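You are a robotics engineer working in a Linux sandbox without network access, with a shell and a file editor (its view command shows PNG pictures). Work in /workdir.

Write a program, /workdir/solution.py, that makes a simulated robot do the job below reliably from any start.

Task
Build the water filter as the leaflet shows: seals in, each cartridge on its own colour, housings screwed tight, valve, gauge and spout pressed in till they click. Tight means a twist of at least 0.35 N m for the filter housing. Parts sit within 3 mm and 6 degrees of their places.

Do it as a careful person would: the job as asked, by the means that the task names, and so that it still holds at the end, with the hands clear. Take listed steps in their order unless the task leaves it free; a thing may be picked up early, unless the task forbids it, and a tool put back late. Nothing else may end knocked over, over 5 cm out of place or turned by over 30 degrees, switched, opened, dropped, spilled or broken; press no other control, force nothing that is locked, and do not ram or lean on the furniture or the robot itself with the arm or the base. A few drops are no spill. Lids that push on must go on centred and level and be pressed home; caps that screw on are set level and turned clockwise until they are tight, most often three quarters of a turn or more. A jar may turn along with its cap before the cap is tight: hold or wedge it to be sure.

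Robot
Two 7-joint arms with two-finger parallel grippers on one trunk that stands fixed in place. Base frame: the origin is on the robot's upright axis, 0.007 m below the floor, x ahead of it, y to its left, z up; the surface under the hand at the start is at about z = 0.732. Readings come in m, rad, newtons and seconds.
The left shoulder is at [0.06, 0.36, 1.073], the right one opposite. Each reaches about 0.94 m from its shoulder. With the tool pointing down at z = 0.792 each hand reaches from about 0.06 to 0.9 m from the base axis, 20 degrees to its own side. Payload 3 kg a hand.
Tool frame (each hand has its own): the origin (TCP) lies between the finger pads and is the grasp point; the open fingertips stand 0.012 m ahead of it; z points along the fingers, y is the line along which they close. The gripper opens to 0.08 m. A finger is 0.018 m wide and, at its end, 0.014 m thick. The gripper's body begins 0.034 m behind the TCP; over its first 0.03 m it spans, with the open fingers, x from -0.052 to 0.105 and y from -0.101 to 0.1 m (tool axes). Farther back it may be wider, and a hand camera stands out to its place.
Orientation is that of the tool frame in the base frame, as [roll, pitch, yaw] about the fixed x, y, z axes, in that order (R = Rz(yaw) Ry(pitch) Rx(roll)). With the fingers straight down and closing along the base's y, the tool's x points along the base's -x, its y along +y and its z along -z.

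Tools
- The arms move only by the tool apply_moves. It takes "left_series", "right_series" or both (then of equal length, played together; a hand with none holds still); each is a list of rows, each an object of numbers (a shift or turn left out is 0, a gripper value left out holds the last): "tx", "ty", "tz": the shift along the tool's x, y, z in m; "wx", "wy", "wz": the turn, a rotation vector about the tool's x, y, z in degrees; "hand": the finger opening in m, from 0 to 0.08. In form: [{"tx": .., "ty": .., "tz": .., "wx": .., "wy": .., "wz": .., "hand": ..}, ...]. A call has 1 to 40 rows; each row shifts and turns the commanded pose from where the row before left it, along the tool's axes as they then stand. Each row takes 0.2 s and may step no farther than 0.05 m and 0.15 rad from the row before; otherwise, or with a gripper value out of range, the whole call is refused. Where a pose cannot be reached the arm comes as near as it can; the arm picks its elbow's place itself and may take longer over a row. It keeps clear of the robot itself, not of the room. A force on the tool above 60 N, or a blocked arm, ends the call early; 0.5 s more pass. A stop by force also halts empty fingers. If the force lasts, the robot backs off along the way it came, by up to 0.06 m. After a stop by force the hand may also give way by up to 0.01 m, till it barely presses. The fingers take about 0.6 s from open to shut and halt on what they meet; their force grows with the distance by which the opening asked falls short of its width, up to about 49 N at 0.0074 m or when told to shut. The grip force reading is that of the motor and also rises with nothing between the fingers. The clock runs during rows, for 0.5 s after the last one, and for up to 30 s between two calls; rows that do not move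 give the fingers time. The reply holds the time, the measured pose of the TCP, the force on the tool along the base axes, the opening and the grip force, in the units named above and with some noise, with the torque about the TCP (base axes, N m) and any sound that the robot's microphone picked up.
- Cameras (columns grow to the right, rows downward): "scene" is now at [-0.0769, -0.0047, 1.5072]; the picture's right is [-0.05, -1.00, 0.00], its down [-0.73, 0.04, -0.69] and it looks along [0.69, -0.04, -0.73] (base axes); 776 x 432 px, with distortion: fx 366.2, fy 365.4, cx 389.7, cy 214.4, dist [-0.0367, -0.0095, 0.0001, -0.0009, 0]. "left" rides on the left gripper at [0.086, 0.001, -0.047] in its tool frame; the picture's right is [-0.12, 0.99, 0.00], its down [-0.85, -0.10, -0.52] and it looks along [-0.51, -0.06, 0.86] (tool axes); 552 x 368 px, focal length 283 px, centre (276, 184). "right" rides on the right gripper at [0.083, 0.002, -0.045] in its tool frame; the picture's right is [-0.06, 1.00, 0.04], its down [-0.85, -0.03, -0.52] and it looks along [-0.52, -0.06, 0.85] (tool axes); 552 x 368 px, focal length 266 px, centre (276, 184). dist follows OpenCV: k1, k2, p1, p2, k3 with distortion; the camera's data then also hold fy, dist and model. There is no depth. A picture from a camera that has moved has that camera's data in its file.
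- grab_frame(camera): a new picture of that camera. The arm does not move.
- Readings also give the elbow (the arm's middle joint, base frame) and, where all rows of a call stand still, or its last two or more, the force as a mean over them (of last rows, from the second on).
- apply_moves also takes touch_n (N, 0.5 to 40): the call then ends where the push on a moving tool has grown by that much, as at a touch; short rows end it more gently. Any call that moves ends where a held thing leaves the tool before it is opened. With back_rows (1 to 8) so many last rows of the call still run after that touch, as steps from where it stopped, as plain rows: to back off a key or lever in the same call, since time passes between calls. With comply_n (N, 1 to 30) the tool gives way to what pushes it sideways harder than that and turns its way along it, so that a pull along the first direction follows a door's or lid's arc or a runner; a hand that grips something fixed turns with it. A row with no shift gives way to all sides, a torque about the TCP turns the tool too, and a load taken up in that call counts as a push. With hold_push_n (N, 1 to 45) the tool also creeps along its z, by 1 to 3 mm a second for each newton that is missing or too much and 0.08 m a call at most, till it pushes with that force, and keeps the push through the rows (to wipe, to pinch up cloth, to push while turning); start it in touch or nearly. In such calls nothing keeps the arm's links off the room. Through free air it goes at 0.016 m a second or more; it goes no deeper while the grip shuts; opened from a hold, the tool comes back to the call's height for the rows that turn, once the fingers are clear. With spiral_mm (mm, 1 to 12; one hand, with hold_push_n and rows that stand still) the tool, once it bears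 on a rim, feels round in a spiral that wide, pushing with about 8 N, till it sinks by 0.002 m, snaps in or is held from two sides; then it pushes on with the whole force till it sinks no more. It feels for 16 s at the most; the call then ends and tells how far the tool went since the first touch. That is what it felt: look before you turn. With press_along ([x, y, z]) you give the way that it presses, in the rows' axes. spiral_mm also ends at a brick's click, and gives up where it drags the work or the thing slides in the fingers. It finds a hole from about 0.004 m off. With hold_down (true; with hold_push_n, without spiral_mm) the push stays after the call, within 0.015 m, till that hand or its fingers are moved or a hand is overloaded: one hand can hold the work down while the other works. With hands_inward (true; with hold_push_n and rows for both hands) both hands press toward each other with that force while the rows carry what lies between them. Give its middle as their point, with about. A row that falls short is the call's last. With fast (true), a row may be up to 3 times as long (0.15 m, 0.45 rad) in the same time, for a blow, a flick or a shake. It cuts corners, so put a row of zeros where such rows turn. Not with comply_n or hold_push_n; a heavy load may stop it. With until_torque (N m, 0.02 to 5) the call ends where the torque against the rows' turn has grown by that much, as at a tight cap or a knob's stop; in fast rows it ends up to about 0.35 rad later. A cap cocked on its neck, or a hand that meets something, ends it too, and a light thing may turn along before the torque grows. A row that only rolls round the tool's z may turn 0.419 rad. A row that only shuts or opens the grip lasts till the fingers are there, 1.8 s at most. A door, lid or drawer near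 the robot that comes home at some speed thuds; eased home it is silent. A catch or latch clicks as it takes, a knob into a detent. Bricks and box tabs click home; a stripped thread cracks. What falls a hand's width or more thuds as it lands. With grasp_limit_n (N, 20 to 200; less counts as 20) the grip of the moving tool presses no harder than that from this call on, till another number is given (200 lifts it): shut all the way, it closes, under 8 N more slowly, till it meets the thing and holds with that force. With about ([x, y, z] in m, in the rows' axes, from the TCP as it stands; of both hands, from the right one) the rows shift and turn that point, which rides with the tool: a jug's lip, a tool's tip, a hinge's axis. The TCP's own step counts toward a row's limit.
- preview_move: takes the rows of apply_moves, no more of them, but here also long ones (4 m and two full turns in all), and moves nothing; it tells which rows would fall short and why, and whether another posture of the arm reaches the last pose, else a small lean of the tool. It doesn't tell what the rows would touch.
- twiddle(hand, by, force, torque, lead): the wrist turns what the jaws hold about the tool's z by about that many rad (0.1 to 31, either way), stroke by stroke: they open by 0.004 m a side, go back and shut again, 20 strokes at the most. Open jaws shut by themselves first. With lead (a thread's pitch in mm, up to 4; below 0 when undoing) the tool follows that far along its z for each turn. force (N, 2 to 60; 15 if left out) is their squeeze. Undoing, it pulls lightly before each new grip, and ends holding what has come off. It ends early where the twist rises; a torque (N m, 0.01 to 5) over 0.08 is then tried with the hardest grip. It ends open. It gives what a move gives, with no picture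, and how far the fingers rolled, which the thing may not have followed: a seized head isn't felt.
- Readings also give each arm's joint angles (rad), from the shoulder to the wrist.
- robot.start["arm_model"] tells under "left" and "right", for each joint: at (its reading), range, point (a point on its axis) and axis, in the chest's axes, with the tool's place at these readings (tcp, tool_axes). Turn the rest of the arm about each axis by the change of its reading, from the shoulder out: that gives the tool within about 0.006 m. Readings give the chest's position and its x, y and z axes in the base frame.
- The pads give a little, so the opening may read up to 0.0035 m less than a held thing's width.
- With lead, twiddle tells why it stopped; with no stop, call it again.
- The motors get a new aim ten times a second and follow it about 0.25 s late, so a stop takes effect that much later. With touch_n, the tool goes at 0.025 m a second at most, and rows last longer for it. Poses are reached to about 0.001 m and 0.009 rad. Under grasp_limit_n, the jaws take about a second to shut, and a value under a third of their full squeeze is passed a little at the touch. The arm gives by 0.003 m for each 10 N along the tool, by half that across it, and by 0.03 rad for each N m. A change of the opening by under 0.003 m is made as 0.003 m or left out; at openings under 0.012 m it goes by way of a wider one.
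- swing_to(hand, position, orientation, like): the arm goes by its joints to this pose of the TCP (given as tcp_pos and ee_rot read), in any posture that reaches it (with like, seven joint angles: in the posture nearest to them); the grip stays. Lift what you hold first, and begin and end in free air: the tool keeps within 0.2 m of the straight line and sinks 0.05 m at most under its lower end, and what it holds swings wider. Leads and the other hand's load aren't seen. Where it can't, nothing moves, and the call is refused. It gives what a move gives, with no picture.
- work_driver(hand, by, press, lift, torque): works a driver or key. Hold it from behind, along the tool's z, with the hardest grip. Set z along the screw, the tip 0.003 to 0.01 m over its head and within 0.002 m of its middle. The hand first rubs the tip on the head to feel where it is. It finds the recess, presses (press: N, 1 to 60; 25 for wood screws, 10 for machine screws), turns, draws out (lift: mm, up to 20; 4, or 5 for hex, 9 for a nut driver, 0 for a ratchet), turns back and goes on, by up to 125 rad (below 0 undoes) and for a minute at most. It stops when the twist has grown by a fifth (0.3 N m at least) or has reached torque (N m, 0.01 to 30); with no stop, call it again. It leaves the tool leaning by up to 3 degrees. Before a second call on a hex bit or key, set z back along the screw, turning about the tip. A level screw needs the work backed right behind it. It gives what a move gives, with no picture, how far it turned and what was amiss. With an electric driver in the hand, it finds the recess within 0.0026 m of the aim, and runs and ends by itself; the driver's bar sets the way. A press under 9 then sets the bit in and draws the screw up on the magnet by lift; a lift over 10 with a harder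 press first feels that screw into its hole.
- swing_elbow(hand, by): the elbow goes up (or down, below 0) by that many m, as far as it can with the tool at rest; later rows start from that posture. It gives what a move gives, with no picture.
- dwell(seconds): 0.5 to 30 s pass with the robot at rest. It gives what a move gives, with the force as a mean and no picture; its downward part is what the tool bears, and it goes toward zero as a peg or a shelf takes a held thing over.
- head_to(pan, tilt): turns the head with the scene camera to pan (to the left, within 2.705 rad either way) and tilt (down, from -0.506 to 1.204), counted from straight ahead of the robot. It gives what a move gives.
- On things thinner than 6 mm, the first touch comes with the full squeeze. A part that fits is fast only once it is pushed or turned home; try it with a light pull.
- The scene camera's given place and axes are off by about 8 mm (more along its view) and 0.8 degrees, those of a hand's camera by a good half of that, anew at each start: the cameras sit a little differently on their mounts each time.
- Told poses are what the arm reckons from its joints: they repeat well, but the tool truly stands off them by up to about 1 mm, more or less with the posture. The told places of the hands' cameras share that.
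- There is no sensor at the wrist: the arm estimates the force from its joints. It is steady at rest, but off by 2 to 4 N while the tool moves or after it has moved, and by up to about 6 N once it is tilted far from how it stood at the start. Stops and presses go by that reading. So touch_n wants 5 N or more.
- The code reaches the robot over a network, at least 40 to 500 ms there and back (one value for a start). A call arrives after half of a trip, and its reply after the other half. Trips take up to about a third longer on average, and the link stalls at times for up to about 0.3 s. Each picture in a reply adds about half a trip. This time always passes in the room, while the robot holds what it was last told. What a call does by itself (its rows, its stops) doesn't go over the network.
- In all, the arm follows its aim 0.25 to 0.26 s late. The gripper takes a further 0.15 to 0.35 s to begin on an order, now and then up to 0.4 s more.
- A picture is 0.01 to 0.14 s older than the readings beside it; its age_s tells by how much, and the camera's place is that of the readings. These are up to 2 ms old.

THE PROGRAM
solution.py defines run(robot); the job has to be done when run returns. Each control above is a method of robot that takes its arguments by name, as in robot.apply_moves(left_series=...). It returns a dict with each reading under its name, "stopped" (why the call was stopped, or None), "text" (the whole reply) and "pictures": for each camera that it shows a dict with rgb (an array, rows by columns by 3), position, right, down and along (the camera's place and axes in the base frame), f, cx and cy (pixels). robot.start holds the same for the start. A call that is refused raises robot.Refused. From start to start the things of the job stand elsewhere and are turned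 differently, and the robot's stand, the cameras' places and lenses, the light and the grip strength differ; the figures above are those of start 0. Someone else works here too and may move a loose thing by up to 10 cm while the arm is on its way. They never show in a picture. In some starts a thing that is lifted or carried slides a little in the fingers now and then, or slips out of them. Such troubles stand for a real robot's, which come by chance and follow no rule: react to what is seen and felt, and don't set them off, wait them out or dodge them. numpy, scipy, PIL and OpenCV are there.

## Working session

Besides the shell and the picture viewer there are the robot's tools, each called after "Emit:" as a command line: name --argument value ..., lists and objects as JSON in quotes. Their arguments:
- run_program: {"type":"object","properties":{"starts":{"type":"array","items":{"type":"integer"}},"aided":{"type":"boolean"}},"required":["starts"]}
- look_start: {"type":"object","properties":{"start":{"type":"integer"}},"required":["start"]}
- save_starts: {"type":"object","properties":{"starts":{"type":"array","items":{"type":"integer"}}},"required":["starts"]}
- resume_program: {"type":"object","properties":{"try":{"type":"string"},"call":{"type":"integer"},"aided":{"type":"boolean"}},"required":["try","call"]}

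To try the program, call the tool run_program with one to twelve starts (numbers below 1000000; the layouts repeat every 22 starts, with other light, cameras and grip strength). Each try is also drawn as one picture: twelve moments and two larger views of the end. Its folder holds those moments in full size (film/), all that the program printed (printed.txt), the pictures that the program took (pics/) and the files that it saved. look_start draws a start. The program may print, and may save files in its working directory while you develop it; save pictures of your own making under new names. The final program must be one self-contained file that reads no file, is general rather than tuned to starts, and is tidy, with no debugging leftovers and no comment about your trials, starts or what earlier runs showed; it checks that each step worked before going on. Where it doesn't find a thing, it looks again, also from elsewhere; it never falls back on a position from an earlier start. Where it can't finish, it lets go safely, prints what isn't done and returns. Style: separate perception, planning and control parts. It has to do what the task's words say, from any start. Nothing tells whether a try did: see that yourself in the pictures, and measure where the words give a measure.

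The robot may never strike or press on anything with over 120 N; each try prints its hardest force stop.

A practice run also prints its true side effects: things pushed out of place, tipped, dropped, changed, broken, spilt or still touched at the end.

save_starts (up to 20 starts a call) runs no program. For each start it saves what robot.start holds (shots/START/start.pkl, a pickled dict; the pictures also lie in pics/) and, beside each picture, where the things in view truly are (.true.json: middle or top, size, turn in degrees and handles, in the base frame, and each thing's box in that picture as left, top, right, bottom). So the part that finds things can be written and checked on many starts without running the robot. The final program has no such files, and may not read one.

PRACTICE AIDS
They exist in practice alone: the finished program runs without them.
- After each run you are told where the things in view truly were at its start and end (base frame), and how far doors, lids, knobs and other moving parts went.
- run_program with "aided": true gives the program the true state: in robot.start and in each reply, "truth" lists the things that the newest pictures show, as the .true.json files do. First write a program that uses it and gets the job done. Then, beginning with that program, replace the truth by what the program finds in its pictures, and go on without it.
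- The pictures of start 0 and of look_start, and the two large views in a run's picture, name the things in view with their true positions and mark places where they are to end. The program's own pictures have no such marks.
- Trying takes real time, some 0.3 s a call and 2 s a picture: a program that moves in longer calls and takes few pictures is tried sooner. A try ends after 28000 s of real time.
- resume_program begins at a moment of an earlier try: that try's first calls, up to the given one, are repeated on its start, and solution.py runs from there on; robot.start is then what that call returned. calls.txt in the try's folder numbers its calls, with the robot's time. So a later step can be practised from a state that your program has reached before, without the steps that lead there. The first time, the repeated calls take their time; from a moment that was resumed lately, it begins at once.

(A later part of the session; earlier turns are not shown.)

```bash
cd /workdir && sed -n 1,60p solution.py && cat src/t_rig.py
```

```text
"""Builds the water filter: seals, cartridges, housings, then valve, gauge and spout.

The file has five parts: geometry, models, perception, planning and control.
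Lengths are in metres and angles in radians. A pose is a 4 x 4 matrix; most helpers also take stacks of them.
"""
import heapq
import itertools
import warnings
from dataclasses import dataclass, field, replace
from functools import cache, cached_property, partial

import cv2
import numpy as np
from scipy import ndimage
from scipy.spatial import Delaunay
from scipy.spatial.transform import Rotation

# ======================================================================================
# Geometry
# ======================================================================================

EX, EY, EZ = np.eye(3)
MM = 0.001
DEG = np.pi / 180
HANDS = ("left", "right")


def mm(*values):
    return np.array(values, float) * MM


def norm(v):
    return np.sqrt(np.einsum("...i,...i", v, v))


def unit(v):
    v = np.asarray(v, float)
    return v / np.maximum(norm(v), 1e-12)[..., None]


def wrap(angle):
    return (angle + np.pi) % (2 * np.pi) - np.pi


def circle(count):
    return np.arange(count) * 2 * np.pi / count


def other(hand):
    return HANDS[1 - HANDS.index(hand)]


def rotation(vector):
    vector = np.array(vector, float)
    return Rotation.from_rotvec(vector.reshape(-1, 3)).as_matrix().reshape(vector.shape + (3,))


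def rotvec(matrix):
    return Rotation.from_matrix(np.array(matrix)).as_rotvec()



# ======================================================================================
# Control
# ======================================================================================

ROW_SHIFT, ROW_TURN, ROW_ROLL, CALL_ROWS = 0.045, 0.14, 0.41, 40
GIVE = 0.15 * MM
FEEL, BUMP = 8.0, 12.0
EMPTY = 1.5 * MM


class Refusal(Failure):
    """The robot would not do what it was told."""


def plain(values):
    return [float(value) for value in values]


def roll_pitch_yaw(frame):
    """The angles of a pose. At a pitch of a quarter turn they are not unique, which does no harm."""
    with warnings.catch_warnings():
        warnings.simplefilter("ignore")
        return plain(Rotation.from_matrix(frame[:3, :3]).as_euler("xyz"))


def row(shift=(0, 0, 0), turn=(0, 0, 0)):
    return dict(zip(("tx", "ty", "tz", "wx", "wy", "wz"), plain([*shift, *np.degrees(turn)])))


def rows_between(start, end, step=ROW_SHIFT):
    distance, angle = gap(start, end)
    poses = blend(start, end, np.linspace(0, 1, int(max(distance / step, angle / ROW_TURN)) + 2))
    return [row(place(move), rotvec(move[:3, :3])) for move in inverse(poses[:-1]) @ poses[1:]]


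class Rig:
    """The robot's controls in terms of poses; keeps the limbs up to date with every reply."""

    def __init__(self, robot):
        self.robot, self.clicks = robot, 0
        self.limbs = {hand: Limb(Arm(robot.start, hand), None, None, 0.0) for hand in HANDS}
        self.note(robot.start)
        self.aims = {hand: limb.tool for hand, limb in self.limbs.items()}

    def note(self, reply):
        self.reply = reply
        self.clicks += any("heard" in line and ("snap" in line or "click" in line) for line in reply["text"].lower().splitlines())
        for hand, limb in self.limbs.items():
            limb.joints, limb.opening = np.array(reply[f"{hand}_joint angles"]), reply[f"{hand}_width"]
            limb.put(pose(reply[f"{hand}_tcp_pos"], Rotation.from_euler("xyz", reply[f"{hand}_ee_rot"]).as_matrix()))

    def force(self, hand):
        return np.array(self.reply[f"{hand}_contact_force"])

    def call(self, name, **arguments):
        try:
            self.note(getattr(self.robot, name)(**arguments))
        except self.robot.Refused as refusal:
            raise Refusal(f"{name} was refused: {refusal}") from None
        for hand, limb in self.limbs.items():
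            if limb.load and (limb.opening < EMPTY or "left the tool" in str(self.reply["stopped"])):
                lost, limb.load, limb.opening, self.aims[hand] = limb.load, None, 0.0, limb.tool
                raise Failure(f"the {lost.kind.name} slipped out of the fingers")
        return self.reply["stopped"]

    def swing(self, hand, joints, tool=None, splits=4):
        """Goes to a posture by the joints, in pieces short enough for the hand and its load to keep to the planned way."""
        limb = self.limbs[hand]
        tool = limb.arm.tool(joints) if tool is None else tool
        way = place(limb.arm.tool(limb.joints + np.linspace(0, 1, 9)[:, None] * (joints - limb.joints)))
        bulge = norm(np.cross(way - way[0], unit(way[-1] - way[0]))).max()
        dip, most = min(way[0, 2], way[-1, 2]) - way[:, 2].min(), 0.95 if limb.load else np.inf
        if bulge < 0.12 and dip < 0.03 and np.abs(joints - limb.joints).max() < most and self.try_swing(hand, joints, tool):
            self.aims[hand] = limb.tool if self.reply["stopped"] else tool
        elif not splits:
            self.line(hand, tool)
        else:
            self.swing(hand, (limb.joints + joints) / 2, None, splits - 1)
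            self.swing(hand, joints, tool, splits - 1)
        if self.reply["stopped"]:
            raise Failure(f"the {hand} arm was stopped on its way: {self.reply['stopped']}")

    def try_swing(self, hand, joints, tool):
        try:
            self.call("swing_to", hand=hand, position=plain(place(tool)), orientation=roll_pitch_yaw(tool), like=plain(joints))
        except Refusal:
            return False
        return True

    def play(self, hand, rows, **options):
        """Runs rows and tells why they were stopped, if they were."""
        for start in range(0, len(rows), CALL_ROWS):
            if self.call("apply_moves", **{f"{hand}_series": rows[start:start + CALL_ROWS]}, **options):
                break
        return self.reply["stopped"]

    def line(self, hand, *goals, step=ROW_SHIFT, **options):
        """Moves the tool straight from pose to pose and tells why it was stopped, if it was."""
        rows = [piece for start, end in zip((self.aims[hand], *goals), goals) for piece in rows_between(start, end, step)]
        stopped = self.play(hand, rows, **options)
        self.aims[hand] = self.limbs[hand].tool if stopped else goals[-1]
        return stopped

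    def feel(self, hand, goal, force=FEEL, step=ROW_SHIFT):
        """Moves the tool straight to a pose or till it touches something. A touch counts once it comes twice at one place."""
        for _ in range(5):
            before = self.limbs[hand].tool
            if not self.line(hand, goal, step=step, touch_n=force):
                return False
            if gap(before, self.limbs[hand].tool)[0] < 1.5 * MM:
                break
        return True

    def aim_for(self, hand, goal):
        """The aim that brings the tool to a nearby pose, given the little by which it now misses its aim."""
        return goal @ inverse(self.limbs[hand].tool) @ self.aims[hand]

    def feel_for_hole(self, hand, width):
        limb = self.limbs[hand]
        self.play(hand, [{}] * 3, hold_push_n=8, spiral_mm=width / MM, press_along=plain(-limb.tool[2, :3]))
        self.aims[hand] = limb.tool

    def bear_down(self, hand, force):
        """Presses with a tool that points down and is held where it is."""
        aim = self.aims[hand]
        self.line(hand, raised(aim, self.limbs[hand].tool[2, 3] - aim[2, 3] - 3.3 * GIVE * force))

    def press(self, hand, goal, force):
        """Pushes a tool that points down towards a pose with about the given force."""
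        self.line(hand, raised(goal, -2.3 * GIVE * force), step=2.5 * MM, touch_n=force)

    def press_till_click(self, hand):
        """Presses a gripped part straight down, harder step by step and yielding sideways, till it clicks or will not."""
        limb, start, idle, clicks = self.limbs[hand], self.aims[hand], self.force(hand), self.clicks
        origin, slant = place(limb.tool), -EZ
        for depth in np.arange(4, 40, 2.5) * MM:
            if self.line(hand, shifted(start, depth * slant)) or self.clicks > clicks or norm(self.force(hand)) > 50:
                break
            slant = slant + (GIVE * (self.force(hand) - idle) + origin - place(limb.tool)) * (1, 1, 0) / depth
        self.line(hand, raised(start, limb.tool[2, 3] - origin[2]))

    def roll(self, hand, angle, step=ROW_ROLL, **options):
        """Rolls the tool about its own axis; tells how far it got and why it was stopped, if it was."""
        limb, count = self.limbs[hand], int(abs(angle) / step) + 1
        tool, wrist = limb.tool, limb.joints[6]
        stopped = self.play(hand, [row(turn=angle / count * EZ)] * count, **options)
        about_right = np.sign(angle) * abs(limb.joints[6] - wrist)
        rolled = about_right + wrap(angle_about(tool[:3, 2], tool[:3, 0], limb.tool[:3, 0]) - about_right)
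        self.aims[hand] = limb.tool if stopped else self.aims[hand] @ turned(EZ, angle)
        return rolled, stopped

    def grip(self, hand, opening):
        """Moves the fingers and tells how far apart they then are."""
        if self.play(hand, [{"hand": float(min(opening, MAX_OPENING))}]):
            self.aims[hand] = self.limbs[hand].tool
            raise Failure(f"the {hand} fingers were stopped: {self.reply['stopped']}")
        return self.limbs[hand].opening

    def picture(self, camera):
        return self.robot.grab_frame(camera=camera)["pictures"][camera]
```

```bash
cd /workdir && cat src/v_skills.py
```

```text
PRESS_GRASP = replace(FINGERTIPS, frame=raised(FINGERTIPS.frame, 4 * MM))
CAP_GRASPS = [grasp for grasp in HOUSING.grasps if grasp.tilt < DEG]
# With a pad flat on the end of its outlet, the valve cannot roll between the fingers.
SQUARE_GRASPS = [replace(grasp, cost=grasp.cost + 2 * (abs(grasp.frame[0, 1]) < 0.99)) for grasp in VALVE.grasps]
STROKE, FREE_TURN = 4.3, 11.0
SNUG, TIGHT = 0.45, 0.7
HOVER = 3 * MM
TAPS = MM * np.vstack([1.7 * heading(circle(6)), 3.2 * heading(circle(10))])
TRIALS = 8


class Handler:
    """Takes, moves and leaves things."""

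    def __init__(self, robot):
        self.rig, self.world = Rig(robot), World(NOMINAL_TABLE)
        self.planner = Planner(self.world, self.rig.limbs)
        self.tactician, self.mover = Tactician(self.planner), Mover(self.rig, self.planner)
        self.scout = Scout(self.rig, self.tactician, self.mover)

    def come_to(self, thing, hold, opening):
        """Brings the open hand before a thing and looks at it; gives the hold's poses for where it truly is."""
        self.rig.grip(hold.hand, opening)
        self.mover.go(hold.hand, hold.joints[0], hold.tools[0], hold.joints)
        expected = thing.pose
        self.scout.refresh(thing, [self.scout.view(hold.hand)])
        return thing.pose @ inverse(expected) @ hold.tools

    def close_on(self, thing, hold, tool):
        rig, hand = self.rig, hold.hand
        rig.limbs[hand].grasp = hold.grasp
        if rig.line(hand, *(backed(tool, distance) for distance in mm(40, 6, 4, 2, 0)), touch_n=FEEL):
            rig.feel(hand, tool, step=2 * MM)
        if gap(rig.limbs[hand].tool, tool)[0] > 4 * MM:
            raise Failure(f"the fingers met something on their way to the {thing.kind.name}")
        if not -4 * MM < rig.grip(hand, 0) - hold.grasp.width < 3 * MM:
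            raise Failure(f"the {thing.kind.name} is not properly between the fingers")

    def let_go(self, hand):
        limb = self.rig.limbs[hand]
        limb.load = None
        if limb.opening > EMPTY:
            self.rig.grip(hand, max(limb.grasp.release, limb.opening + 6 * MM))
        limb.grasp = None
        self.rig.line(hand, backed(limb.tool, APPROACH))

    def take(self, thing, hold):
        tools = self.come_to(thing, hold, hold.grasp.opening)
        self.close_on(thing, hold, raised(tools[1], -hold.grasp.sink))
        self.rig.limbs[hold.hand].load = thing
        if self.rig.line(hold.hand, tools[2], step=0.015):
            raise Failure(f"the {thing.kind.name} did not come along")

    def set_down(self, hold):
        self.mover.go(hold.hand, hold.joints[2], hold.tools[2], hold.joints)
        self.rig.feel(hold.hand, raised(hold.tools[1], 8 * MM), BUMP)
        self.rig.feel(hold.hand, raised(hold.tools[1], -1 * MM), step=2 * MM)
        self.let_go(hold.hand)

    def free_hands(self):
        """Lets go of what is gripped where it stands, and sets down what is carried."""
        for hand, limb in self.rig.limbs.items():
            if limb.load:
                height = limb.load.kind.lowest(limb.load.pose) - self.world.table
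                self.rig.line(hand, raised(limb.tool, np.clip(0.15 - height, 0, 0.11)), step=0.02)
                hold = self.tactician.unloading(limb.load, hand, limb.grasp)
                if hold:
                    self.set_down(hold)
                else:
                    self.rig.feel(hand, raised(limb.tool, -height - 0.11), step=2 * MM)
            if limb.grasp:
                self.let_go(hand)

    def shove(self, thing):
        """Pushes a thing that the fingers cannot get round into the open, if there is a way."""
        rig, hold = self.rig, self.tactician.shove(thing)
        if hold:
            rig.grip(hold.hand, 0)
            self.mover.go(hold.hand, hold.joints[0], hold.tools[0], hold.joints)
            if not rig.feel(hold.hand, hold.tools[1]):
                rig.feel(hold.hand, hold.tools[-2])
            rig.line(hold.hand, backed(rig.limbs[hold.hand].tool, APPROACH))

    def draw_base(self, handle, hold):
        """Moves the base by a handle, with its weight taken off the table."""
        base, limb = self.world.base, self.rig.limbs[hold.hand]
        tools = self.come_to(base, hold, hold.grasp.release)
        self.close_on(handle, hold, tools[1])
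        start = limb.tool
        self.rig.line(hold.hand, *raised(tools[1:-1], (4 if handle is base else 9) * MM), tools[-2], step=8 * MM)
        end = limb.tool @ inverse(start) @ base.pose
        self.world.move_base(flat_pose(*place(end)[:2], self.world.table, bearing(end[:3, 0])))
        self.let_go(hold.hand)
        self.scout.refind_base(self.scout.circle_base())


class Builder(Handler):
    """Puts the filter together."""

    def __init__(self, robot):
        super().__init__(robot)
        self.parts, self.done, self.screwed, self.clicked = {}, [], set(), set()
        self.latest, self.loosened = None, False

    def choose(self, seat, reluctance):
        """A loose part for a seat, the hold to take it in, and the hold to set it down in if it has to be taken anew.

        Where the tall spout keeps the hands from another fitting, it is stood loosely in its port ahead of time.
        """
        loose = self.world.loose(seat.kind)
        if seat.kind is HOUSING:
            loose.sort(key=lambda thing: -self.tactician.taking(thing).costs.min())
        loose.sort(key=lambda thing: seat.distance(self.world.base, thing) > 0.06)
        for thing in loose:
            self.latest = thing
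            if seat.kind in FITTINGS and not self.scout.relocate(thing):
                raise Failure(f"the {seat.name} is not where it was")
            hold, detour = self.tactician.pick(thing, seat, reluctance)
            if hold:
                return thing, hold, detour
        if loose and seat.kind in (VALVE, GAUGE) and SPOUT_PORT not in self.parts:
            self.set_in(self.fetch(SPOUT_PORT), SPOUT_PORT)
            return self.choose(seat, reluctance)
        if loose:
            self.shove(self.latest)
        raise Failure(f"no {seat.kind.name} can be {'taken as it lies' if loose else 'seen'}")

    def fetch(self, seat):
        """Gets a part into a hand that can set it into the seat, and gives that hand."""
        for detours in range(4):
            thing, hold, detour = self.choose(seat, DETOUR * detours)
            self.take(thing, hold)
            if not detour:
                return hold.hand
            self.set_down(detour)
        raise Failure(f"the {seat.kind.name} cannot be got into a useful hold")

    def bring_over(self, hand, seat):
        """Carries a part over its seat; gives its turn about the seat's axis, and the watcher if the other hand can watch."""
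        limb = self.rig.limbs[hand]
        for _ in range(3):
            hold = self.tactician.seating(limb.load, seat, [limb.grasp]).best(only(hand))
            if not hold:
                break
            spin = inverse(seat.frame(self.world.base, seat.loose)) @ hold.frame
            self.mover.go(hand, hold.joints[2], hold.tools[2], hold.joints)
            watcher = self.scout.watch(hold, seat)
            self.scout.measure_load(hand, watcher)
            shift, turn = gap(hold.grasp.frame, limb.grasp.frame)
            if shift < 5 * MM and turn < 8 * DEG:
                return spin, watcher
        raise Failure(f"the {seat.kind.name} has slid too far in the fingers")

    def line_up(self, hand, seat, spin, watcher):
        """Brings a part's foot straight over the mouth of its seat. A seal, being limp, may hang as it does."""
        limb, base, start = self.rig.limbs[hand], self.world.base, self.world.base.pose
        for _ in range(4):
            spin = pose(axes=(inverse(base.pose) @ limb.load.pose)[:3, :3]) if seat.kind is SEAL else spin
            heights = (max(self.height(limb.load), seat.mouth + 5 * MM), seat.mouth + 5 * MM)
            aims = [self.rig.aim_for(hand, seat.frame(base, height) @ spin @ limb.grasp.frame) for height in heights]
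            if self.rig.line(hand, *aims, touch_n=BUMP) and self.rig.feel(hand, aims[1], BUMP):
                raise Failure(f"the {seat.kind.name} met something on its way down")
            self.scout.measure_load(hand, watcher)
            if gap(start, base.pose)[0] > 10 * MM:
                raise Failure(f"the base moves away under the {seat.kind.name}")
            miss = inverse(seat.frame(base, heights[1]) @ spin) @ limb.load.pose
            if norm(miss[:2, 3]) < 1 * MM and (seat.kind is SEAL or angle_between(miss[:3, 2], EZ) < 2 * DEG):
                break

    def height(self, part):
        return part.pose[2, 3] - self.world.base.pose[2, 3]

    def finger_room(self, hand):
        """How far a hand may sink before its fingers come close to the collars."""
        limb = self.rig.limbs[hand]
        balls = carried(limb.tool, finger_balls(limb.opening))
        return (balls[:, 2] - balls[:, 3]).min() - self.world.table - COLLAR_TOP - 2 * MM

    def lower_into(self, hand, seat, gently):
        """Lowers a part into its seat, feeling for the hole if need be: in a spiral, or gently by taps that cannot press it home."""
        rig, part, above = self.rig, self.rig.limbs[hand].load, self.rig.aims[hand]
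        drop = max(seat.loose + (HOVER if seat.kind in FITTINGS else -8 * MM) - self.height(part), -self.finger_room(hand))
        rig.feel(hand, raised(above, drop), step=1.5 * MM)
        for aim in shifted(above, TAPS) if gently else ():
            if self.height(part) > seat.inside:
                rig.line(hand, raised(rig.aims[hand], aim[2, 3] - rig.aims[hand][2, 3]), aim)
                rig.feel(hand, raised(aim, drop), step=1.5 * MM)
        if self.height(part) > seat.inside and not gently:
            rig.feel_for_hole(hand, 3 * MM)

    def set_in(self, hand, seat):
        """Sets the part that a hand holds loosely into its seat. A fitting must not click while it faces the wrong way."""
        rig, part = self.rig, self.rig.limbs[hand].load
        spin, watcher = self.bring_over(hand, seat)
        astray = seat.kind in FITTINGS and (seat.kind.round or spin[0, 0] < 0.999)
        along_pads = unit(np.cross(EZ, (spin @ rig.limbs[hand].grasp.frame)[:3, 1]))
        for index, offset in enumerate(mm(0, 0, 2.5, -2.5, 5, -5)):
            self.line_up(hand, seat, shifted(spin, offset * along_pads), watcher)
            above = rig.aims[hand]
            self.lower_into(hand, seat, gently=astray and index == 0)
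            if self.height(part) < seat.inside and norm(place(rig.limbs[hand].tool - above)[:2]) < 4.5 * MM:
                self.parts[seat] = part
                rig.limbs[hand].load = None
                self.world.mount(part)
                return self.let_go(hand)
            rig.line(hand, above)
            self.scout.measure_load(hand, watcher)
        raise Failure(f"the {seat.name} does not go in")

    def put_home(self, part, seat, height):
        part.pose = seat.frame(self.world.base, height) @ turned(EZ, -self.twist(part))
        self.world.mount(part)

    def twist(self, part):
        """The turn that would bring a part in line with the base."""
        return angle_about(EZ, part.pose[:3, 0], self.world.base.pose[:3, 0])

    def check_seated(self, part, seat):
        self.put_home(part, seat, seat.home)
        self.scout.inspect(part, seat)
        if self.height(part) - seat.home > 3.5 * MM:
            raise Failure(f"the {seat.name} sits too high")
        self.put_home(part, seat, seat.home)

    def centre_seal(self, hand, above):
        """Closes the fingers to a seal's width just over its collar, which pushes it off the rim."""
        self.rig.line(hand, above)
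        self.rig.grip(hand, 76 * MM)
        self.rig.line(hand, raised(above, -1 * MM - self.finger_room(hand)), step=3 * MM)
        self.rig.grip(hand, 58 * MM)
        self.rig.grip(hand, 64 * MM)
        self.rig.line(hand, above)
        self.rig.grip(hand, PRESS_GRASP.opening)

    def press_seal(self, seal, seat):
        """Pushes a seal down with both fingertips, crosswise by turns, till they have met the floor twice running."""
        top, floored = seat.mouth + 3 * MM, 0
        self.put_home(seal, seat, top)
        hold, _ = self.tactician.stroke(seal, np.pi / 2, [PRESS_GRASP])
        tools = self.come_to(self.world.base, hold, PRESS_GRASP.opening)[1:-1]
        limb = self.rig.limbs[hold.hand]
        for way, force in zip([tools[:1]] + [tools, tools[::-1]] * 3, (25, 25, 32, 36, 36, 36, 36)):
            self.rig.line(hold.hand, *way)
            bottom = raised(way[-1], seat.home - top)
            self.rig.press(hold.hand, bottom, force)
            short = limb.tool[2, 3] - bottom[2, 3]
            floored = floored + 1 if short < 2 * MM else 0
            if floored == 2:
                break
            if short > 8 * MM:
                self.centre_seal(hold.hand, way[-1])
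        self.rig.line(hold.hand, way[-1], backed(way[-1], APPROACH))
        if floored < 2:
            raise Failure("the seal does not go down")

    def tighten(self, hand, seat, room, eyes):
        """Turns a gripped housing on slowly, bearing down on it so that the base stays put.

        It is tight once the twist has stopped it twice running, or once the base turns along even so.
        Tells whether that came about within the room that the wrist has.
        """
        snug = False
        while room > 0.1:
            self.rig.bear_down(hand, 18)
            angle, step, torque = (0.2, 0.025, TIGHT) if snug else (0.6, 0.05, SNUG)
            rolled, stopped = self.rig.roll(hand, min(room, angle), step, until_torque=torque)
            if self.scout.base_turn(eyes, seat, rolled) > 4 * DEG or stopped and snug:
                return True
            room, snug = room - max(rolled, step), stopped
        return False

    def screw(self, housing, seat):
        """Turns a housing down its thread, stroke by stroke, till it is tight."""
        rig, lean = self.rig, housing.pose[:3, 2] * (1, 1, 0)
        self.put_home(housing, seat, np.clip(self.height(housing), seat.home, seat.loose))
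        hold, stroke = self.tactician.stroke(housing, -STROKE, CAP_GRASPS)
        hand, stroke = hold.hand, -stroke
        start = self.come_to(self.world.base, hold, hold.grasp.release)[1]
        eyes = [hand, other(hand)] if self.scout.watch(hold, seat) else [hand]
        if norm(lean) > 4.5 * DEG:
            self.close_on(housing, hold, shifted(start, HOUSING_HEIGHT * lean))
            rig.line(hand, raised(start, 5 * MM), start, step=3 * MM)
        else:
            self.close_on(housing, hold, start)
        free = FREE_TURN * (seat not in self.screwed)
        self.screwed.add(seat)
        for _ in range(int(2 * FREE_TURN / stroke) + 2):
            if free > 0.1:
                rig.bear_down(hand, 6)
                rolled, stopped = rig.roll(hand, free / np.ceil(free / stroke), until_torque=TIGHT)
                free = 0.0 if stopped else free - rolled
            elif self.tighten(hand, seat, stroke, eyes):
                return self.let_go(hand)
            rig.grip(hand, hold.grasp.release)
            level = max(rig.limbs[hand].tool[2, 3], (seat.frame(self.world.base, seat.home) @ hold.grasp.frame)[2, 3])
            rolled = (angle_about(-EZ, start[:3, 0], rig.aims[hand][:3, 0]) + 1) % (2 * np.pi) - 1
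            rig.line(hand, raised(start, level - start[2, 3]) @ turned(EZ, rolled))
            rig.roll(hand, -rolled)
            rig.grip(hand, 0)
        raise Failure("the housing does not come tight")

    def press_fitting(self, part, seat):
        """Turns a fitting in its port, stroke by stroke and a little lifted, till it faces as in the leaflet, and presses it home."""
        self.put_home(part, seat, seat.loose)
        for _ in range(12):
            self.scout.inspect(part, seat)
            self.put_home(part, seat, seat.loose)
            twist = self.twist(part)
            aligned = abs(twist) < 8 * DEG
            hold, angle = self.tactician.stroke(part, twist, SQUARE_GRASPS if aligned and part.kind is VALVE else part.kind.grasps)
            tools = self.come_to(self.world.base, hold, hold.grasp.release)
            self.close_on(part, hold, tools[1])
            self.rig.line(hold.hand, *raised(tools[1:-1], HOVER + 1 * MM), raised(tools[-2], HOVER / 2), step=1.5 * MM)
            part.pose = part.pose @ turned(EZ, angle)
            self.world.mount(part)
            if aligned and angle == twist:
                self.rig.press_till_click(hold.hand)
                if not self.rig.clicks:
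                    raise Failure(f"the {seat.name} did not click")
                self.clicked.add(seat)
                return self.let_go(hold.hand)
            self.let_go(hold.hand)
        raise Failure(f"the {seat.name} cannot be turned the right way")

    def make_reachable(self, seat):
        """Moves the base where the work is hard to reach: by a collar or a port at first, later by the middle housing."""
        kinds = FITTINGS if seat.kind in FITTINGS else (HOUSING,)
        seats = [ahead for ahead in SEATS if ahead.kind in kinds and ahead not in self.done]
        handle = self.parts[HANDLE] if HANDLE in self.done else self.world.base
        hold = self.tactician.drag(handle, seats)
        if hold:
            self.loosened = HANDLE in self.done
            self.draw_base(handle, hold)
        if self.loosened and self.tactician.overreach(self.world.base.pose[None], [HANDLE])[0] < 3:
            self.screw(self.parts[HANDLE], HANDLE)
            self.loosened = False

    def fill(self, seat):
        self.make_reachable(seat)
        if seat not in self.parts:
            self.set_in(self.fetch(seat), seat)
        part = self.parts[seat]
        if seat.kind is SEAL:
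            self.press_seal(part, seat)
        elif seat.kind is HOUSING:
            self.screw(part, seat)
        elif seat.kind in FITTINGS and seat not in self.clicked:
            self.press_fitting(part, seat)
        self.check_seated(part, seat)

    def recover(self, seat):
        self.free_hands()
        self.world.mounted.pop(self.parts.pop(seat, None), None)
        part = self.scout.review((self.latest or self.world.base).middle, seat)
        if part:
            self.parts[seat] = part
            self.world.mount(part)

    def attempt(self, seat):
        self.rig.clicks, self.planner.mishaps = 0, []
        for trial in range(TRIALS):
            try:
                if trial:
                    self.recover(seat)
                return self.fill(seat)
            except Failure as failure:
                print(f"{seat.name}: {failure}")
                self.planner.mishaps += [limb.tool for limb in self.rig.limbs.values()]
        raise Failure(f"the {seat.name} could not be fitted")

    def build(self):
        self.scout.take_stock()
        for seat in SEATS:
            self.attempt(seat)
            self.done.append(seat)

    def withdraw(self):
        self.free_hands()
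        for hand in HANDS * 2:
            self.mover.park(hand)


def run(robot):
    builder = Builder(robot)
    for step in (builder.build, builder.withdraw):
        try:
            step()
        except Failure as failure:
            print(f"Stopped: {failure}.")
    undone = [seat.name for seat in SEATS if seat not in builder.done]
    print(f"Not done: {', '.join(undone)}." if undone else "The water filter is built.")
```

```bash
cd /workdir && cat src/u_scout.py
```

```text
class Mover:
    """Takes the arms through free space."""

    def __init__(self, rig, planner):
        self.rig, self.planner = rig, planner

    def follow(self, hand, joints, tool=None):
        route = self.planner.route(hand, joints)
        for index, posture in enumerate(route or (), 1):
            self.rig.swing(hand, posture, tool if index == len(route) else None)
        return route is not None

    def park(self, hand):
        limb, rest = self.rig.limbs[hand], self.planner.rest_posture(hand)
        return limb.arm.travel(limb.joints, rest) < 0.05 or self.follow(hand, rest)

    def go(self, hand, joints, tool, then=()):
        """Goes to a posture. The other arm makes way, also for the postures that come then."""
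        limbs = self.rig.limbs
        crowded = ball_gap(limbs[hand].balls(np.vstack([joints, *then])), limbs[other(hand)].balls()).min() < 0.012
        if crowded or not self.follow(hand, joints, tool):
            aside = self.park(other(hand)) or self.park(hand) and self.park(other(hand))
            if not (aside and self.follow(hand, joints, tool)):
                raise Failure(f"the {hand} arm finds no way")


NOMINAL_TABLE = 0.73
WHOLE_TABLE, WORK_AREA = ((0.22, -0.95), (1.2, 0.95)), ((0.25, -0.72), (1.05, 0.65))
STOCK = {BLOCK: 1, SEAL: 3, REST: 1, HOUSING: 3, **dict.fromkeys(CARTRIDGES.values(), 1), VALVE: 1, GAUGE: 1, SPOUT: 1}
SLIDES = np.array([np.eye(4), *pose(9 * MM * np.array([EX, -EX, EZ, -EZ, 2 * EZ])), *turned(EY, np.array(both_ways(12, 24)) * DEG)])
BARRELS = (HOUSING, *CARTRIDGES.values())


def in_hand(limb):
    """The doubt about a load's pose. Pads on both sides of the spout's bend leave it no play but between them."""
    if limb.load.kind is SPOUT:
        flat = abs(limb.grasp.frame[1, 1]) > 0.9 and limb.grasp.frame[2, 3] > 0.118
        return Unknown(limb.load, (4, 0.4, 4), (0.3, 8, 1) if flat and limb.grasp.tilt < 55 * DEG else (4, 8, 4), limb.tool)
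    lean = 1 if limb.load.kind in BARRELS else 3
    return Unknown(limb.load, (5, 1, 5), (lean, 8, lean), limb.tool)


def held_frame(limb):
    """The pose of a load in the tool's frame. A barrel's axis can only lie midway between the pads."""
    frame = inverse(limb.grasp.frame)
    if limb.load.kind in BARRELS:
        frame = pose(axes=rotation(np.cross(frame[:3, 2], unit(frame[:3, 2] * (1, 0, 1))))) @ frame
        frame[1, 3] = 0
    return frame


class Scout:
    """Takes pictures with the hands' cameras and keeps the world in step with them."""

    def __init__(self, rig, tactician, mover):
        self.rig, self.tactician, self.mover = rig, tactician, mover
        self.planner, self.world = tactician.planner, tactician.world
        self.cameras = {hand: Camera(inverse(limb.tool) @ camera_pose(rig.robot.start["pictures"][hand]))
                        for hand, limb in rig.limbs.items()}

    def view(self, hand):
        limb, camera, picture = self.rig.limbs[hand], self.cameras[hand], self.rig.picture(hand)
        limb.put(camera_pose(picture) @ inverse(camera.mount))
        bare = replace(self.rig.limbs[other(hand)], load=None)
        return View(picture, camera, np.vstack([carried(limb.tool, finger_balls(limb.opening)), bare.balls()]))

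    def post(self, hand, points, unlike=(), **wishes):
        """Brings a hand's camera to where it sees the points; tells whether that could be done."""
        mount = self.cameras[hand].mount
        for _ in range(3):
            stop = self.planner.viewpoint(hand, points, mount, unlike=unlike, **wishes)
            if stop is None or self.mover.follow(hand, stop.joints[0], stop.tools[0]):
                return stop is not None
            unlike = [*unlike, place(stop.tools[0] @ mount) - np.mean(points, axis=0)]
        return False

    def eye(self, hand):
        return self.rig.limbs[hand].tool @ self.cameras[hand].mount

    def survey(self, scatter=0.0):
        """Views from above that cover the table."""
        views = []
        for hand, side in zip(HANDS, (1, -1)):
            self.mover.park(other(hand))
            for x, y in ((0.55, 0.62), (0.45, 0.36), (0.8, 0.36), (0.8, 0.1), (0.45, 0.1)):
                point = (x, side * y - 0.04, self.world.table) + scatter * heading(self.planner.random.uniform(-np.pi, np.pi))
                if self.post(hand, [point], distance=0.43, elevation=85 * DEG):
                    views.append(self.view(hand))
        return views

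    def circle(self, hand, points, distance, elevations):
        """Views of some points from several sides, with the camera turned several ways."""
        views, sides, rights = [], [], []
        self.mover.park(other(hand))
        for elevation in elevations:
            if self.post(hand, points, distance=distance, elevation=elevation * DEG, unlike=sides, unrolled=rights):
                views.append(self.view(hand))
                sides.append(place(self.eye(hand)) - np.mean(points, axis=0))
                rights.append(self.eye(hand)[:3, 0])
        return views

    def circle_base(self):
        points = apply(self.world.base.pose, list(SOCKETS.values())) + COLLAR_TOP * EZ
        return [view for hand in HANDS[::-1] for view in self.circle(hand, points, 0.23, (35, 45, 75))]

    def circle_spot(self, spot, distance):
        hand = min(HANDS, key=lambda hand: norm(self.rig.limbs[hand].arm.shoulder - spot))
        return self.circle(hand, [np.minimum(spot, (9, 9, self.world.table + 0.07))], distance, (85, 55, 55))

    def calibrate(self, views, height, *reaches):
        """Finds how the cameras truly sit on the hands, by the base, whose height is in doubt by so much."""
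        base, told = self.world.base, [Unknown(camera, 4, 0.4) for camera in self.cameras.values()]
        for reach in reaches:
            fit([on_table(base, 15, 8, height, base.kind.wobble), *told], views, self.world.things, reach * MM)
        level, base.pose = base.pose[2, 3], raised(base.pose, self.world.table - base.pose[2, 3])
        self.world.set_table(level)
        return [View(view.picture, view.camera, view.balls) for view in views]

    def find_base(self, views):
        """Finds the base, and with it the table's height and how the cameras sit; tells whether it was found."""
        world, results = self.world, []
        world.things, level = [], world.table
        for _, base in Search(views, world, *WORK_AREA).candidates(BASE, [0])[:4]:
            world.things, world.table = [base], level
            for camera in self.cameras.values():
                camera.pose = np.eye(4)
            fit([on_table(base, 30, height=12)], views, [], 25 * MM)
            self.calibrate(views, 12, 15, 5)
            results.append((credit(base, views, []), base, [camera.pose for camera in self.cameras.values()]))
        trust, base, poses = max(results, key=score_of, default=(0, None, None))
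        if trust > DOUBTFUL:
            world.things, world.table = [base], base.pose[2, 3]
            for camera, frame in zip(self.cameras.values(), poses):
                camera.pose = frame
        return trust > DOUBTFUL

    def feel_table(self):
        """Finds the table's exact height by a light touch with the fingertips."""
        rig, world, hold = self.rig, self.world, self.tactician.probe()
        if hold:
            rig.grip(hold.hand, hold.grasp.opening)
            self.mover.go(hold.hand, hold.joints[0], hold.tools[0], hold.joints)
            rig.line(hold.hand, raised(hold.tools[1], 12 * MM), touch_n=BUMP)
            if rig.feel(hold.hand, raised(hold.tools[1], -14 * MM), step=1.2 * MM):
                rig.bear_down(hold.hand, 5)
                error = rig.limbs[hold.hand].tool[2, 3] - hold.tools[1][2, 3]
                world.set_table(world.table + error * (abs(error) < 7 * MM))
            rig.line(hold.hand, hold.tools[0])

    def take_stock(self):
        """Finds everything on the table."""
        world, views = self.world, []
        for hand, tool in self.rig.aims.items():
            if tool[2, 3] < world.table + 0.35:
                self.rig.line(hand, raised(tool, world.table + 0.36 - tool[2, 3]))
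        for scatter in (0, 0.08, 0.12):
            world.things, world.table = [Thing(UNSEEN, pose(NOMINAL_TABLE * EZ))], NOMINAL_TABLE
            views += self.survey(scatter)
            for camera in self.cameras.values():
                camera.grey = table_colour([view for view in views if view.camera is camera], world.table)
            if self.find_base(views):
                break
        else:
            raise Failure("the base is not to be seen")
        self.find_missing(self.calibrate(views, 12, 3))
        world.mark_extent()
        views = self.calibrate(self.circle_base() + views, 12, 16, 10, 6, 3)
        self.feel_table()
        views, earlier, world.things = self.calibrate(views, 0.01, 3, 2), world.things, [world.base]
        self.find_missing(views, earlier)
        world.mark_extent()

    def review(self, spot, seat):
        """Finds everything anew, with a closer look at one spot; gives the part that sits in the seat, if one does."""
        world = self.world
        mouth = place(seat.frame(world.base, seat.mouth))
        close = self.circle_spot(mouth, 0.28)
        views = close + (self.circle_spot(spot, 0.33) if norm((spot - mouth)[:2]) > 0.1 else []) + self.survey(scatter=0.05)
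        earlier = [thing for thing in world.things if thing.kind.lowest(thing.pose) < world.table + REST_TOP + 3 * MM]
        base, world.things = world.base, [*world.all_of(BASE, LEAFLET), *world.mounted]
        self.refind_base(views)
        self.find_missing(views, earlier)
        trust, part = Search(close, world, *WORK_AREA).in_seat(seat)
        complete = len(world.all_of(seat.kind)) == STOCK[seat.kind]
        rival = min(world.loose(seat.kind), key=lambda thing: credit(thing, views, world.things)) if complete else None
        if trust > (credit(rival, views, world.things) if rival else DOUBTFUL):
            world.forget(rival)
            world.things.append(part)
            return part
        self.track_down(seat.kind, views, spot)
        return next((seal for seal in world.loose(SEAL) if seat.kind is SEAL and seat.distance(base, seal) < 16 * MM), None)

    def refind_base(self, views):
        """Finds the base, with all that sits on it, round the place where it should be."""
        world, base, expected = self.world, self.world.base, self.world.base.pose

        def try_out(frame, *reaches):
            world.move_base(frame)
            for reach in reaches:
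                fit_resting(base, views, world.things, reach * MM, shift=1.5 * reach)
                world.follow_base()
            return credit(base, views, world.things), base.pose

        found = [try_out(expected, 8, 3)]
        if found[0][0] < 0.8 * CERTAIN:
            guesses = Search(views, World(world.table), base.middle - 0.25, base.middle + 0.25).candidates(BASE, [0])
            found += [try_out(guess.pose @ turn, 25, 12, 5) for _, guess in guesses[:4] for turn in turned(EZ, circle(2))]
        trust, frame = max(found, key=score_of)
        world.move_base(frame if trust > 0.75 * LIKELY else expected)
        if base.pose is expected:
            raise Failure("the base is not where it should be")

    def track_down(self, kind, views, spot):
        """Makes sure from close by of the loose things of a kind, and looks round a spot and elsewhere for one that is missing."""
        world = self.world
        for thing in world.loose(kind):
            if credit(thing, views, world.things) < CERTAIN:
                self.relocate(thing)
        if len(world.all_of(kind)) < STOCK[kind]:
            guess = Search(views, world, spot - 0.25, spot + 0.25).find(kind)[1]
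            for point in [spot, *([guess.middle] if guess else []), *Search(views, world, *WORK_AREA).patches(kind, 3)]:
                if len(world.all_of(kind)) < STOCK[kind]:
                    self.relocate(Thing(kind, flat_pose(*point[:2], world.table, 0.0) @ kind.rests[0]))

    def relocate(self, thing):
        """Finds a loose part anew from close by, or forgets it; tells whether it was found."""
        kind, views = thing.kind, self.circle_spot(thing.middle, 0.18 + thing.kind.reach)
        self.world.forget(thing)
        reach = 0.16 if kind is SPOUT else 0.11
        search = Search(views, self.world, thing.middle - reach, thing.middle + reach)
        trust, found = search.best([(1, replace(thing))], tilt=3 * kind.wobble)
        if kind is SPOUT:
            trust, found = max((trust, found), search.in_block(), key=score_of)
        if kind is not SPOUT or trust < DOUBTFUL or found.pose[2, 2] < 0.9:
            trust, found = max((1.2 * trust, found), search.find(kind), key=score_of)
            if trust < 0.8 * CERTAIN:
                odd_trust, odd = search.tumbled(kind)
                trust, found = max((trust, found), (0.75 * odd_trust, odd), key=score_of)
        if trust > (DOUBTFUL if kind is SPOUT else 0.75 * LIKELY):
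            thing.pose = found.pose
            self.world.things.append(thing)
        return thing in self.world.things

    def find_missing(self, views, earlier=()):
        """Finds what is not known; the places of things seen earlier are tried too. Leaflets come first if they show clearly."""
        world, stock = self.world, [(kind, count, DOUBTFUL) for kind, count in STOCK.items()]
        for kind, count, least in [(LEAFLET, 1, LIKELY), (LEAFLET, 2, CERTAIN), *stock, (LEAFLET, 2, DOUBTFUL)]:
            for _ in range(count - len(world.all_of(kind))):
                search = Search(views, world, *(WHOLE_TABLE if kind is LEAFLET else WORK_AREA))
                unmoved = search.best([(1, replace(thing)) for thing in earlier if thing.kind is kind])
                trust, thing = max(search.in_block() if kind is SPOUT else search.find(kind), unmoved, key=score_of)
                if trust > least:
                    world.things.append(thing)
        world.clutter = Search(views, world, *WHOLE_TABLE).clutter()

    def refresh(self, thing, views, height=1.0):
        """Brings the pose of a thing that lies on the table or sits on the base up to date."""
        world = self.world
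        if thing in world.mounted:
            self.refresh(world.base, views)
            fit([on_table(thing, 1, 15, height, 2)], views, world.things, 4 * MM)
            world.mount(thing)
        else:
            fit_resting(thing, views, world.things, 8 * MM)
            world.follow_base()
            if thing.kind is SPOUT:
                self.place_by_block(thing, views)
        least, evidence = UNLIKELY if thing.kind in (BASE, SPOUT) else DOUBTFUL, (thing, views, world.things)
        if credit(*evidence) < least and support(*evidence) < 0.24 and in_view(*evidence):
            raise Failure(f"the {thing.kind.name} is not where it was")

    def place_by_block(self, spout, views):
        """Places a spout that stands in the block by the block, which shows far better than chrome."""
        for block in self.world.all_of(BLOCK):
            fit_resting(block, views, self.world.things, 4 * MM)
            spout.pose = next((frame for frame in block.pose @ SPOUT_IN_BLOCK
                               if norm(apply(frame, SPOUT.middle) - spout.middle) < 9 * MM), spout.pose)

    def base_turn(self, hands, seat, most):
        """Finds how far the base has been turned clockwise about a seat, by the given angle at most; zero if it is hidden."""
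        world, views, before = self.world, [self.view(hand) for hand in hands], self.world.base.pose

        def try_out(frame):
            world.move_base(frame)
            return credit(world.base, views, world.things), frame

        angles = np.arange(0, max(most, 0) + 2 * DEG, 1.5 * DEG)
        trust, frame = max(map(try_out, before @ pose(seat.spot) @ turned(EZ, -angles) @ pose(-seat.spot)), key=score_of)
        try_out(frame if trust > 0.7 * DOUBTFUL else before)
        if trust > 0.7 * DOUBTFUL:
            self.refresh(world.base, views)
        return angle_about(EZ, world.base.pose[:3, 0], before[:3, 0])

    def watch(self, hold, seat):
        """Brings the free hand's camera to where it sees a part enter its seat.

        Gives the means to post it anew for the same purpose, or None if it finds no place.
        """
        heights = mm(2, 14, 80, 120) if seat.kind in BARRELS else mm(2, 14, 40, 150) if seat.kind is SPOUT else mm(2, 14)
        points = place(seat.frame(self.world.base, seat.mouth)) + heights[:, None] * EZ
        own_view = place(hold.tools[1] @ self.cameras[hold.hand].mount) - points[0]
        watcher = partial(self.post, other(hold.hand), points, elevation=28 * DEG, work=hold.joints)
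        return watcher if watcher(unlike=[own_view, hold.tools[1][:3, 0]]) else None

    def fit_load(self, limb, views):
        """Fits a load, starting from each of the ways in which it may have slid."""
        load, known, found = limb.load, self.world.things, []
        for frame in limb.tool @ SLIDES @ held_frame(limb):
            load.pose = frame
            fit([in_hand(limb)], views, known, 5 * MM)
            trust = np.mean([support(load, [view], known) for view in views]) * (0.4 + likeness(load, views, known))
            shift, turn = gap(limb.grasp.frame, inverse(load.pose) @ limb.tool)
            found.append(((trust + 0.15) * np.exp(-shift / 0.05 - turn / (90 * DEG)) - 0.15, load.pose))
        trust, load.pose = max(found, key=score_of)
        if trust < UNLIKELY:
            raise Failure(f"the {load.kind.name} is not to be seen in the fingers")

    def measure_load(self, hand, watcher):
        """Measures how a hand holds its load and where the base stands against it. Chrome is watched from two sides."""
        limb, world = self.rig.limbs[hand], self.world
        load, chrome = limb.load, limb.load.kind is SPOUT
        outside = [self.view(other(hand))] if watcher else []
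        if chrome and watcher and watcher(unlike=[place(outside[0].pose) - place(load.pose)] * 2):
            outside.append(self.view(other(hand)))
        views = outside + [self.view(hand)]
        if not chrome:
            self.fit_load(limb, views)
        if in_view(world.base, views, world.things):
            self.refresh(world.base, views)
        unknowns = [in_hand(limb)] * (not chrome) + [on_table(world.base, 5, 3, 1.5, 0.01)]
        for view in outside:
            view.camera = replace(view.camera)
            unknowns.append(Unknown(view.camera, 0.8, 0.1))
        fit(unknowns, views, world.things, 3 * MM)
        foot = apply(load.pose, [25 * MM * EZ])
        if chrome and any(view.shows(foot) & world.visible(foot, place(view.pose), view.balls, slack=0.025) for view in views):
            fit_chrome(in_hand(limb), views, world.things)
        load.pose, world.base.pose = raised(np.array([load.pose, world.base.pose]), world.table - world.base.pose[2, 3])
        world.follow_base()
        limb.grasp = replace(limb.grasp, frame=inverse(load.pose) @ limb.tool)

    def inspect(self, part, seat):
        """Measures from two sides, or from three for chrome, how a part sits in its seat."""
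        hand = min(HANDS, key=lambda hand: norm(place(self.rig.limbs[hand].tool) - part.middle))
        views, placed = [self.view(hand)], self.world.mounted[part]
        top = apply(part.pose, part.kind.corners.max(0) * EZ)
        for _ in range(1 + (part.kind is SPOUT)):
            if self.post(hand, [top], distance=0.16, elevation=80 * DEG, unlike=[place(view.pose) - top for view in views]):
                views.append(self.view(hand))
        self.refresh(part, views, height=0.1 if part.kind is SPOUT else 5)
        if not seat.holds(self.world.base, part):
            raise Failure(f"the {seat.name} stands askew")
        if part.kind is GAUGE:
            turn = dial_turn(part, views)
            if turn is None:
                raise Failure("the gauge's needle is not to be seen")
            part.pose = part.pose @ turned(EZ, turn)
        elif part.kind is SPOUT:
            part.pose = self.world.base.pose @ placed
            fit_chrome(Unknown(part, (0.6, 0.6, 0.1), (0.5, 0.5, 3), part.pose), views, self.world.things)
        self.world.mount(part)
```

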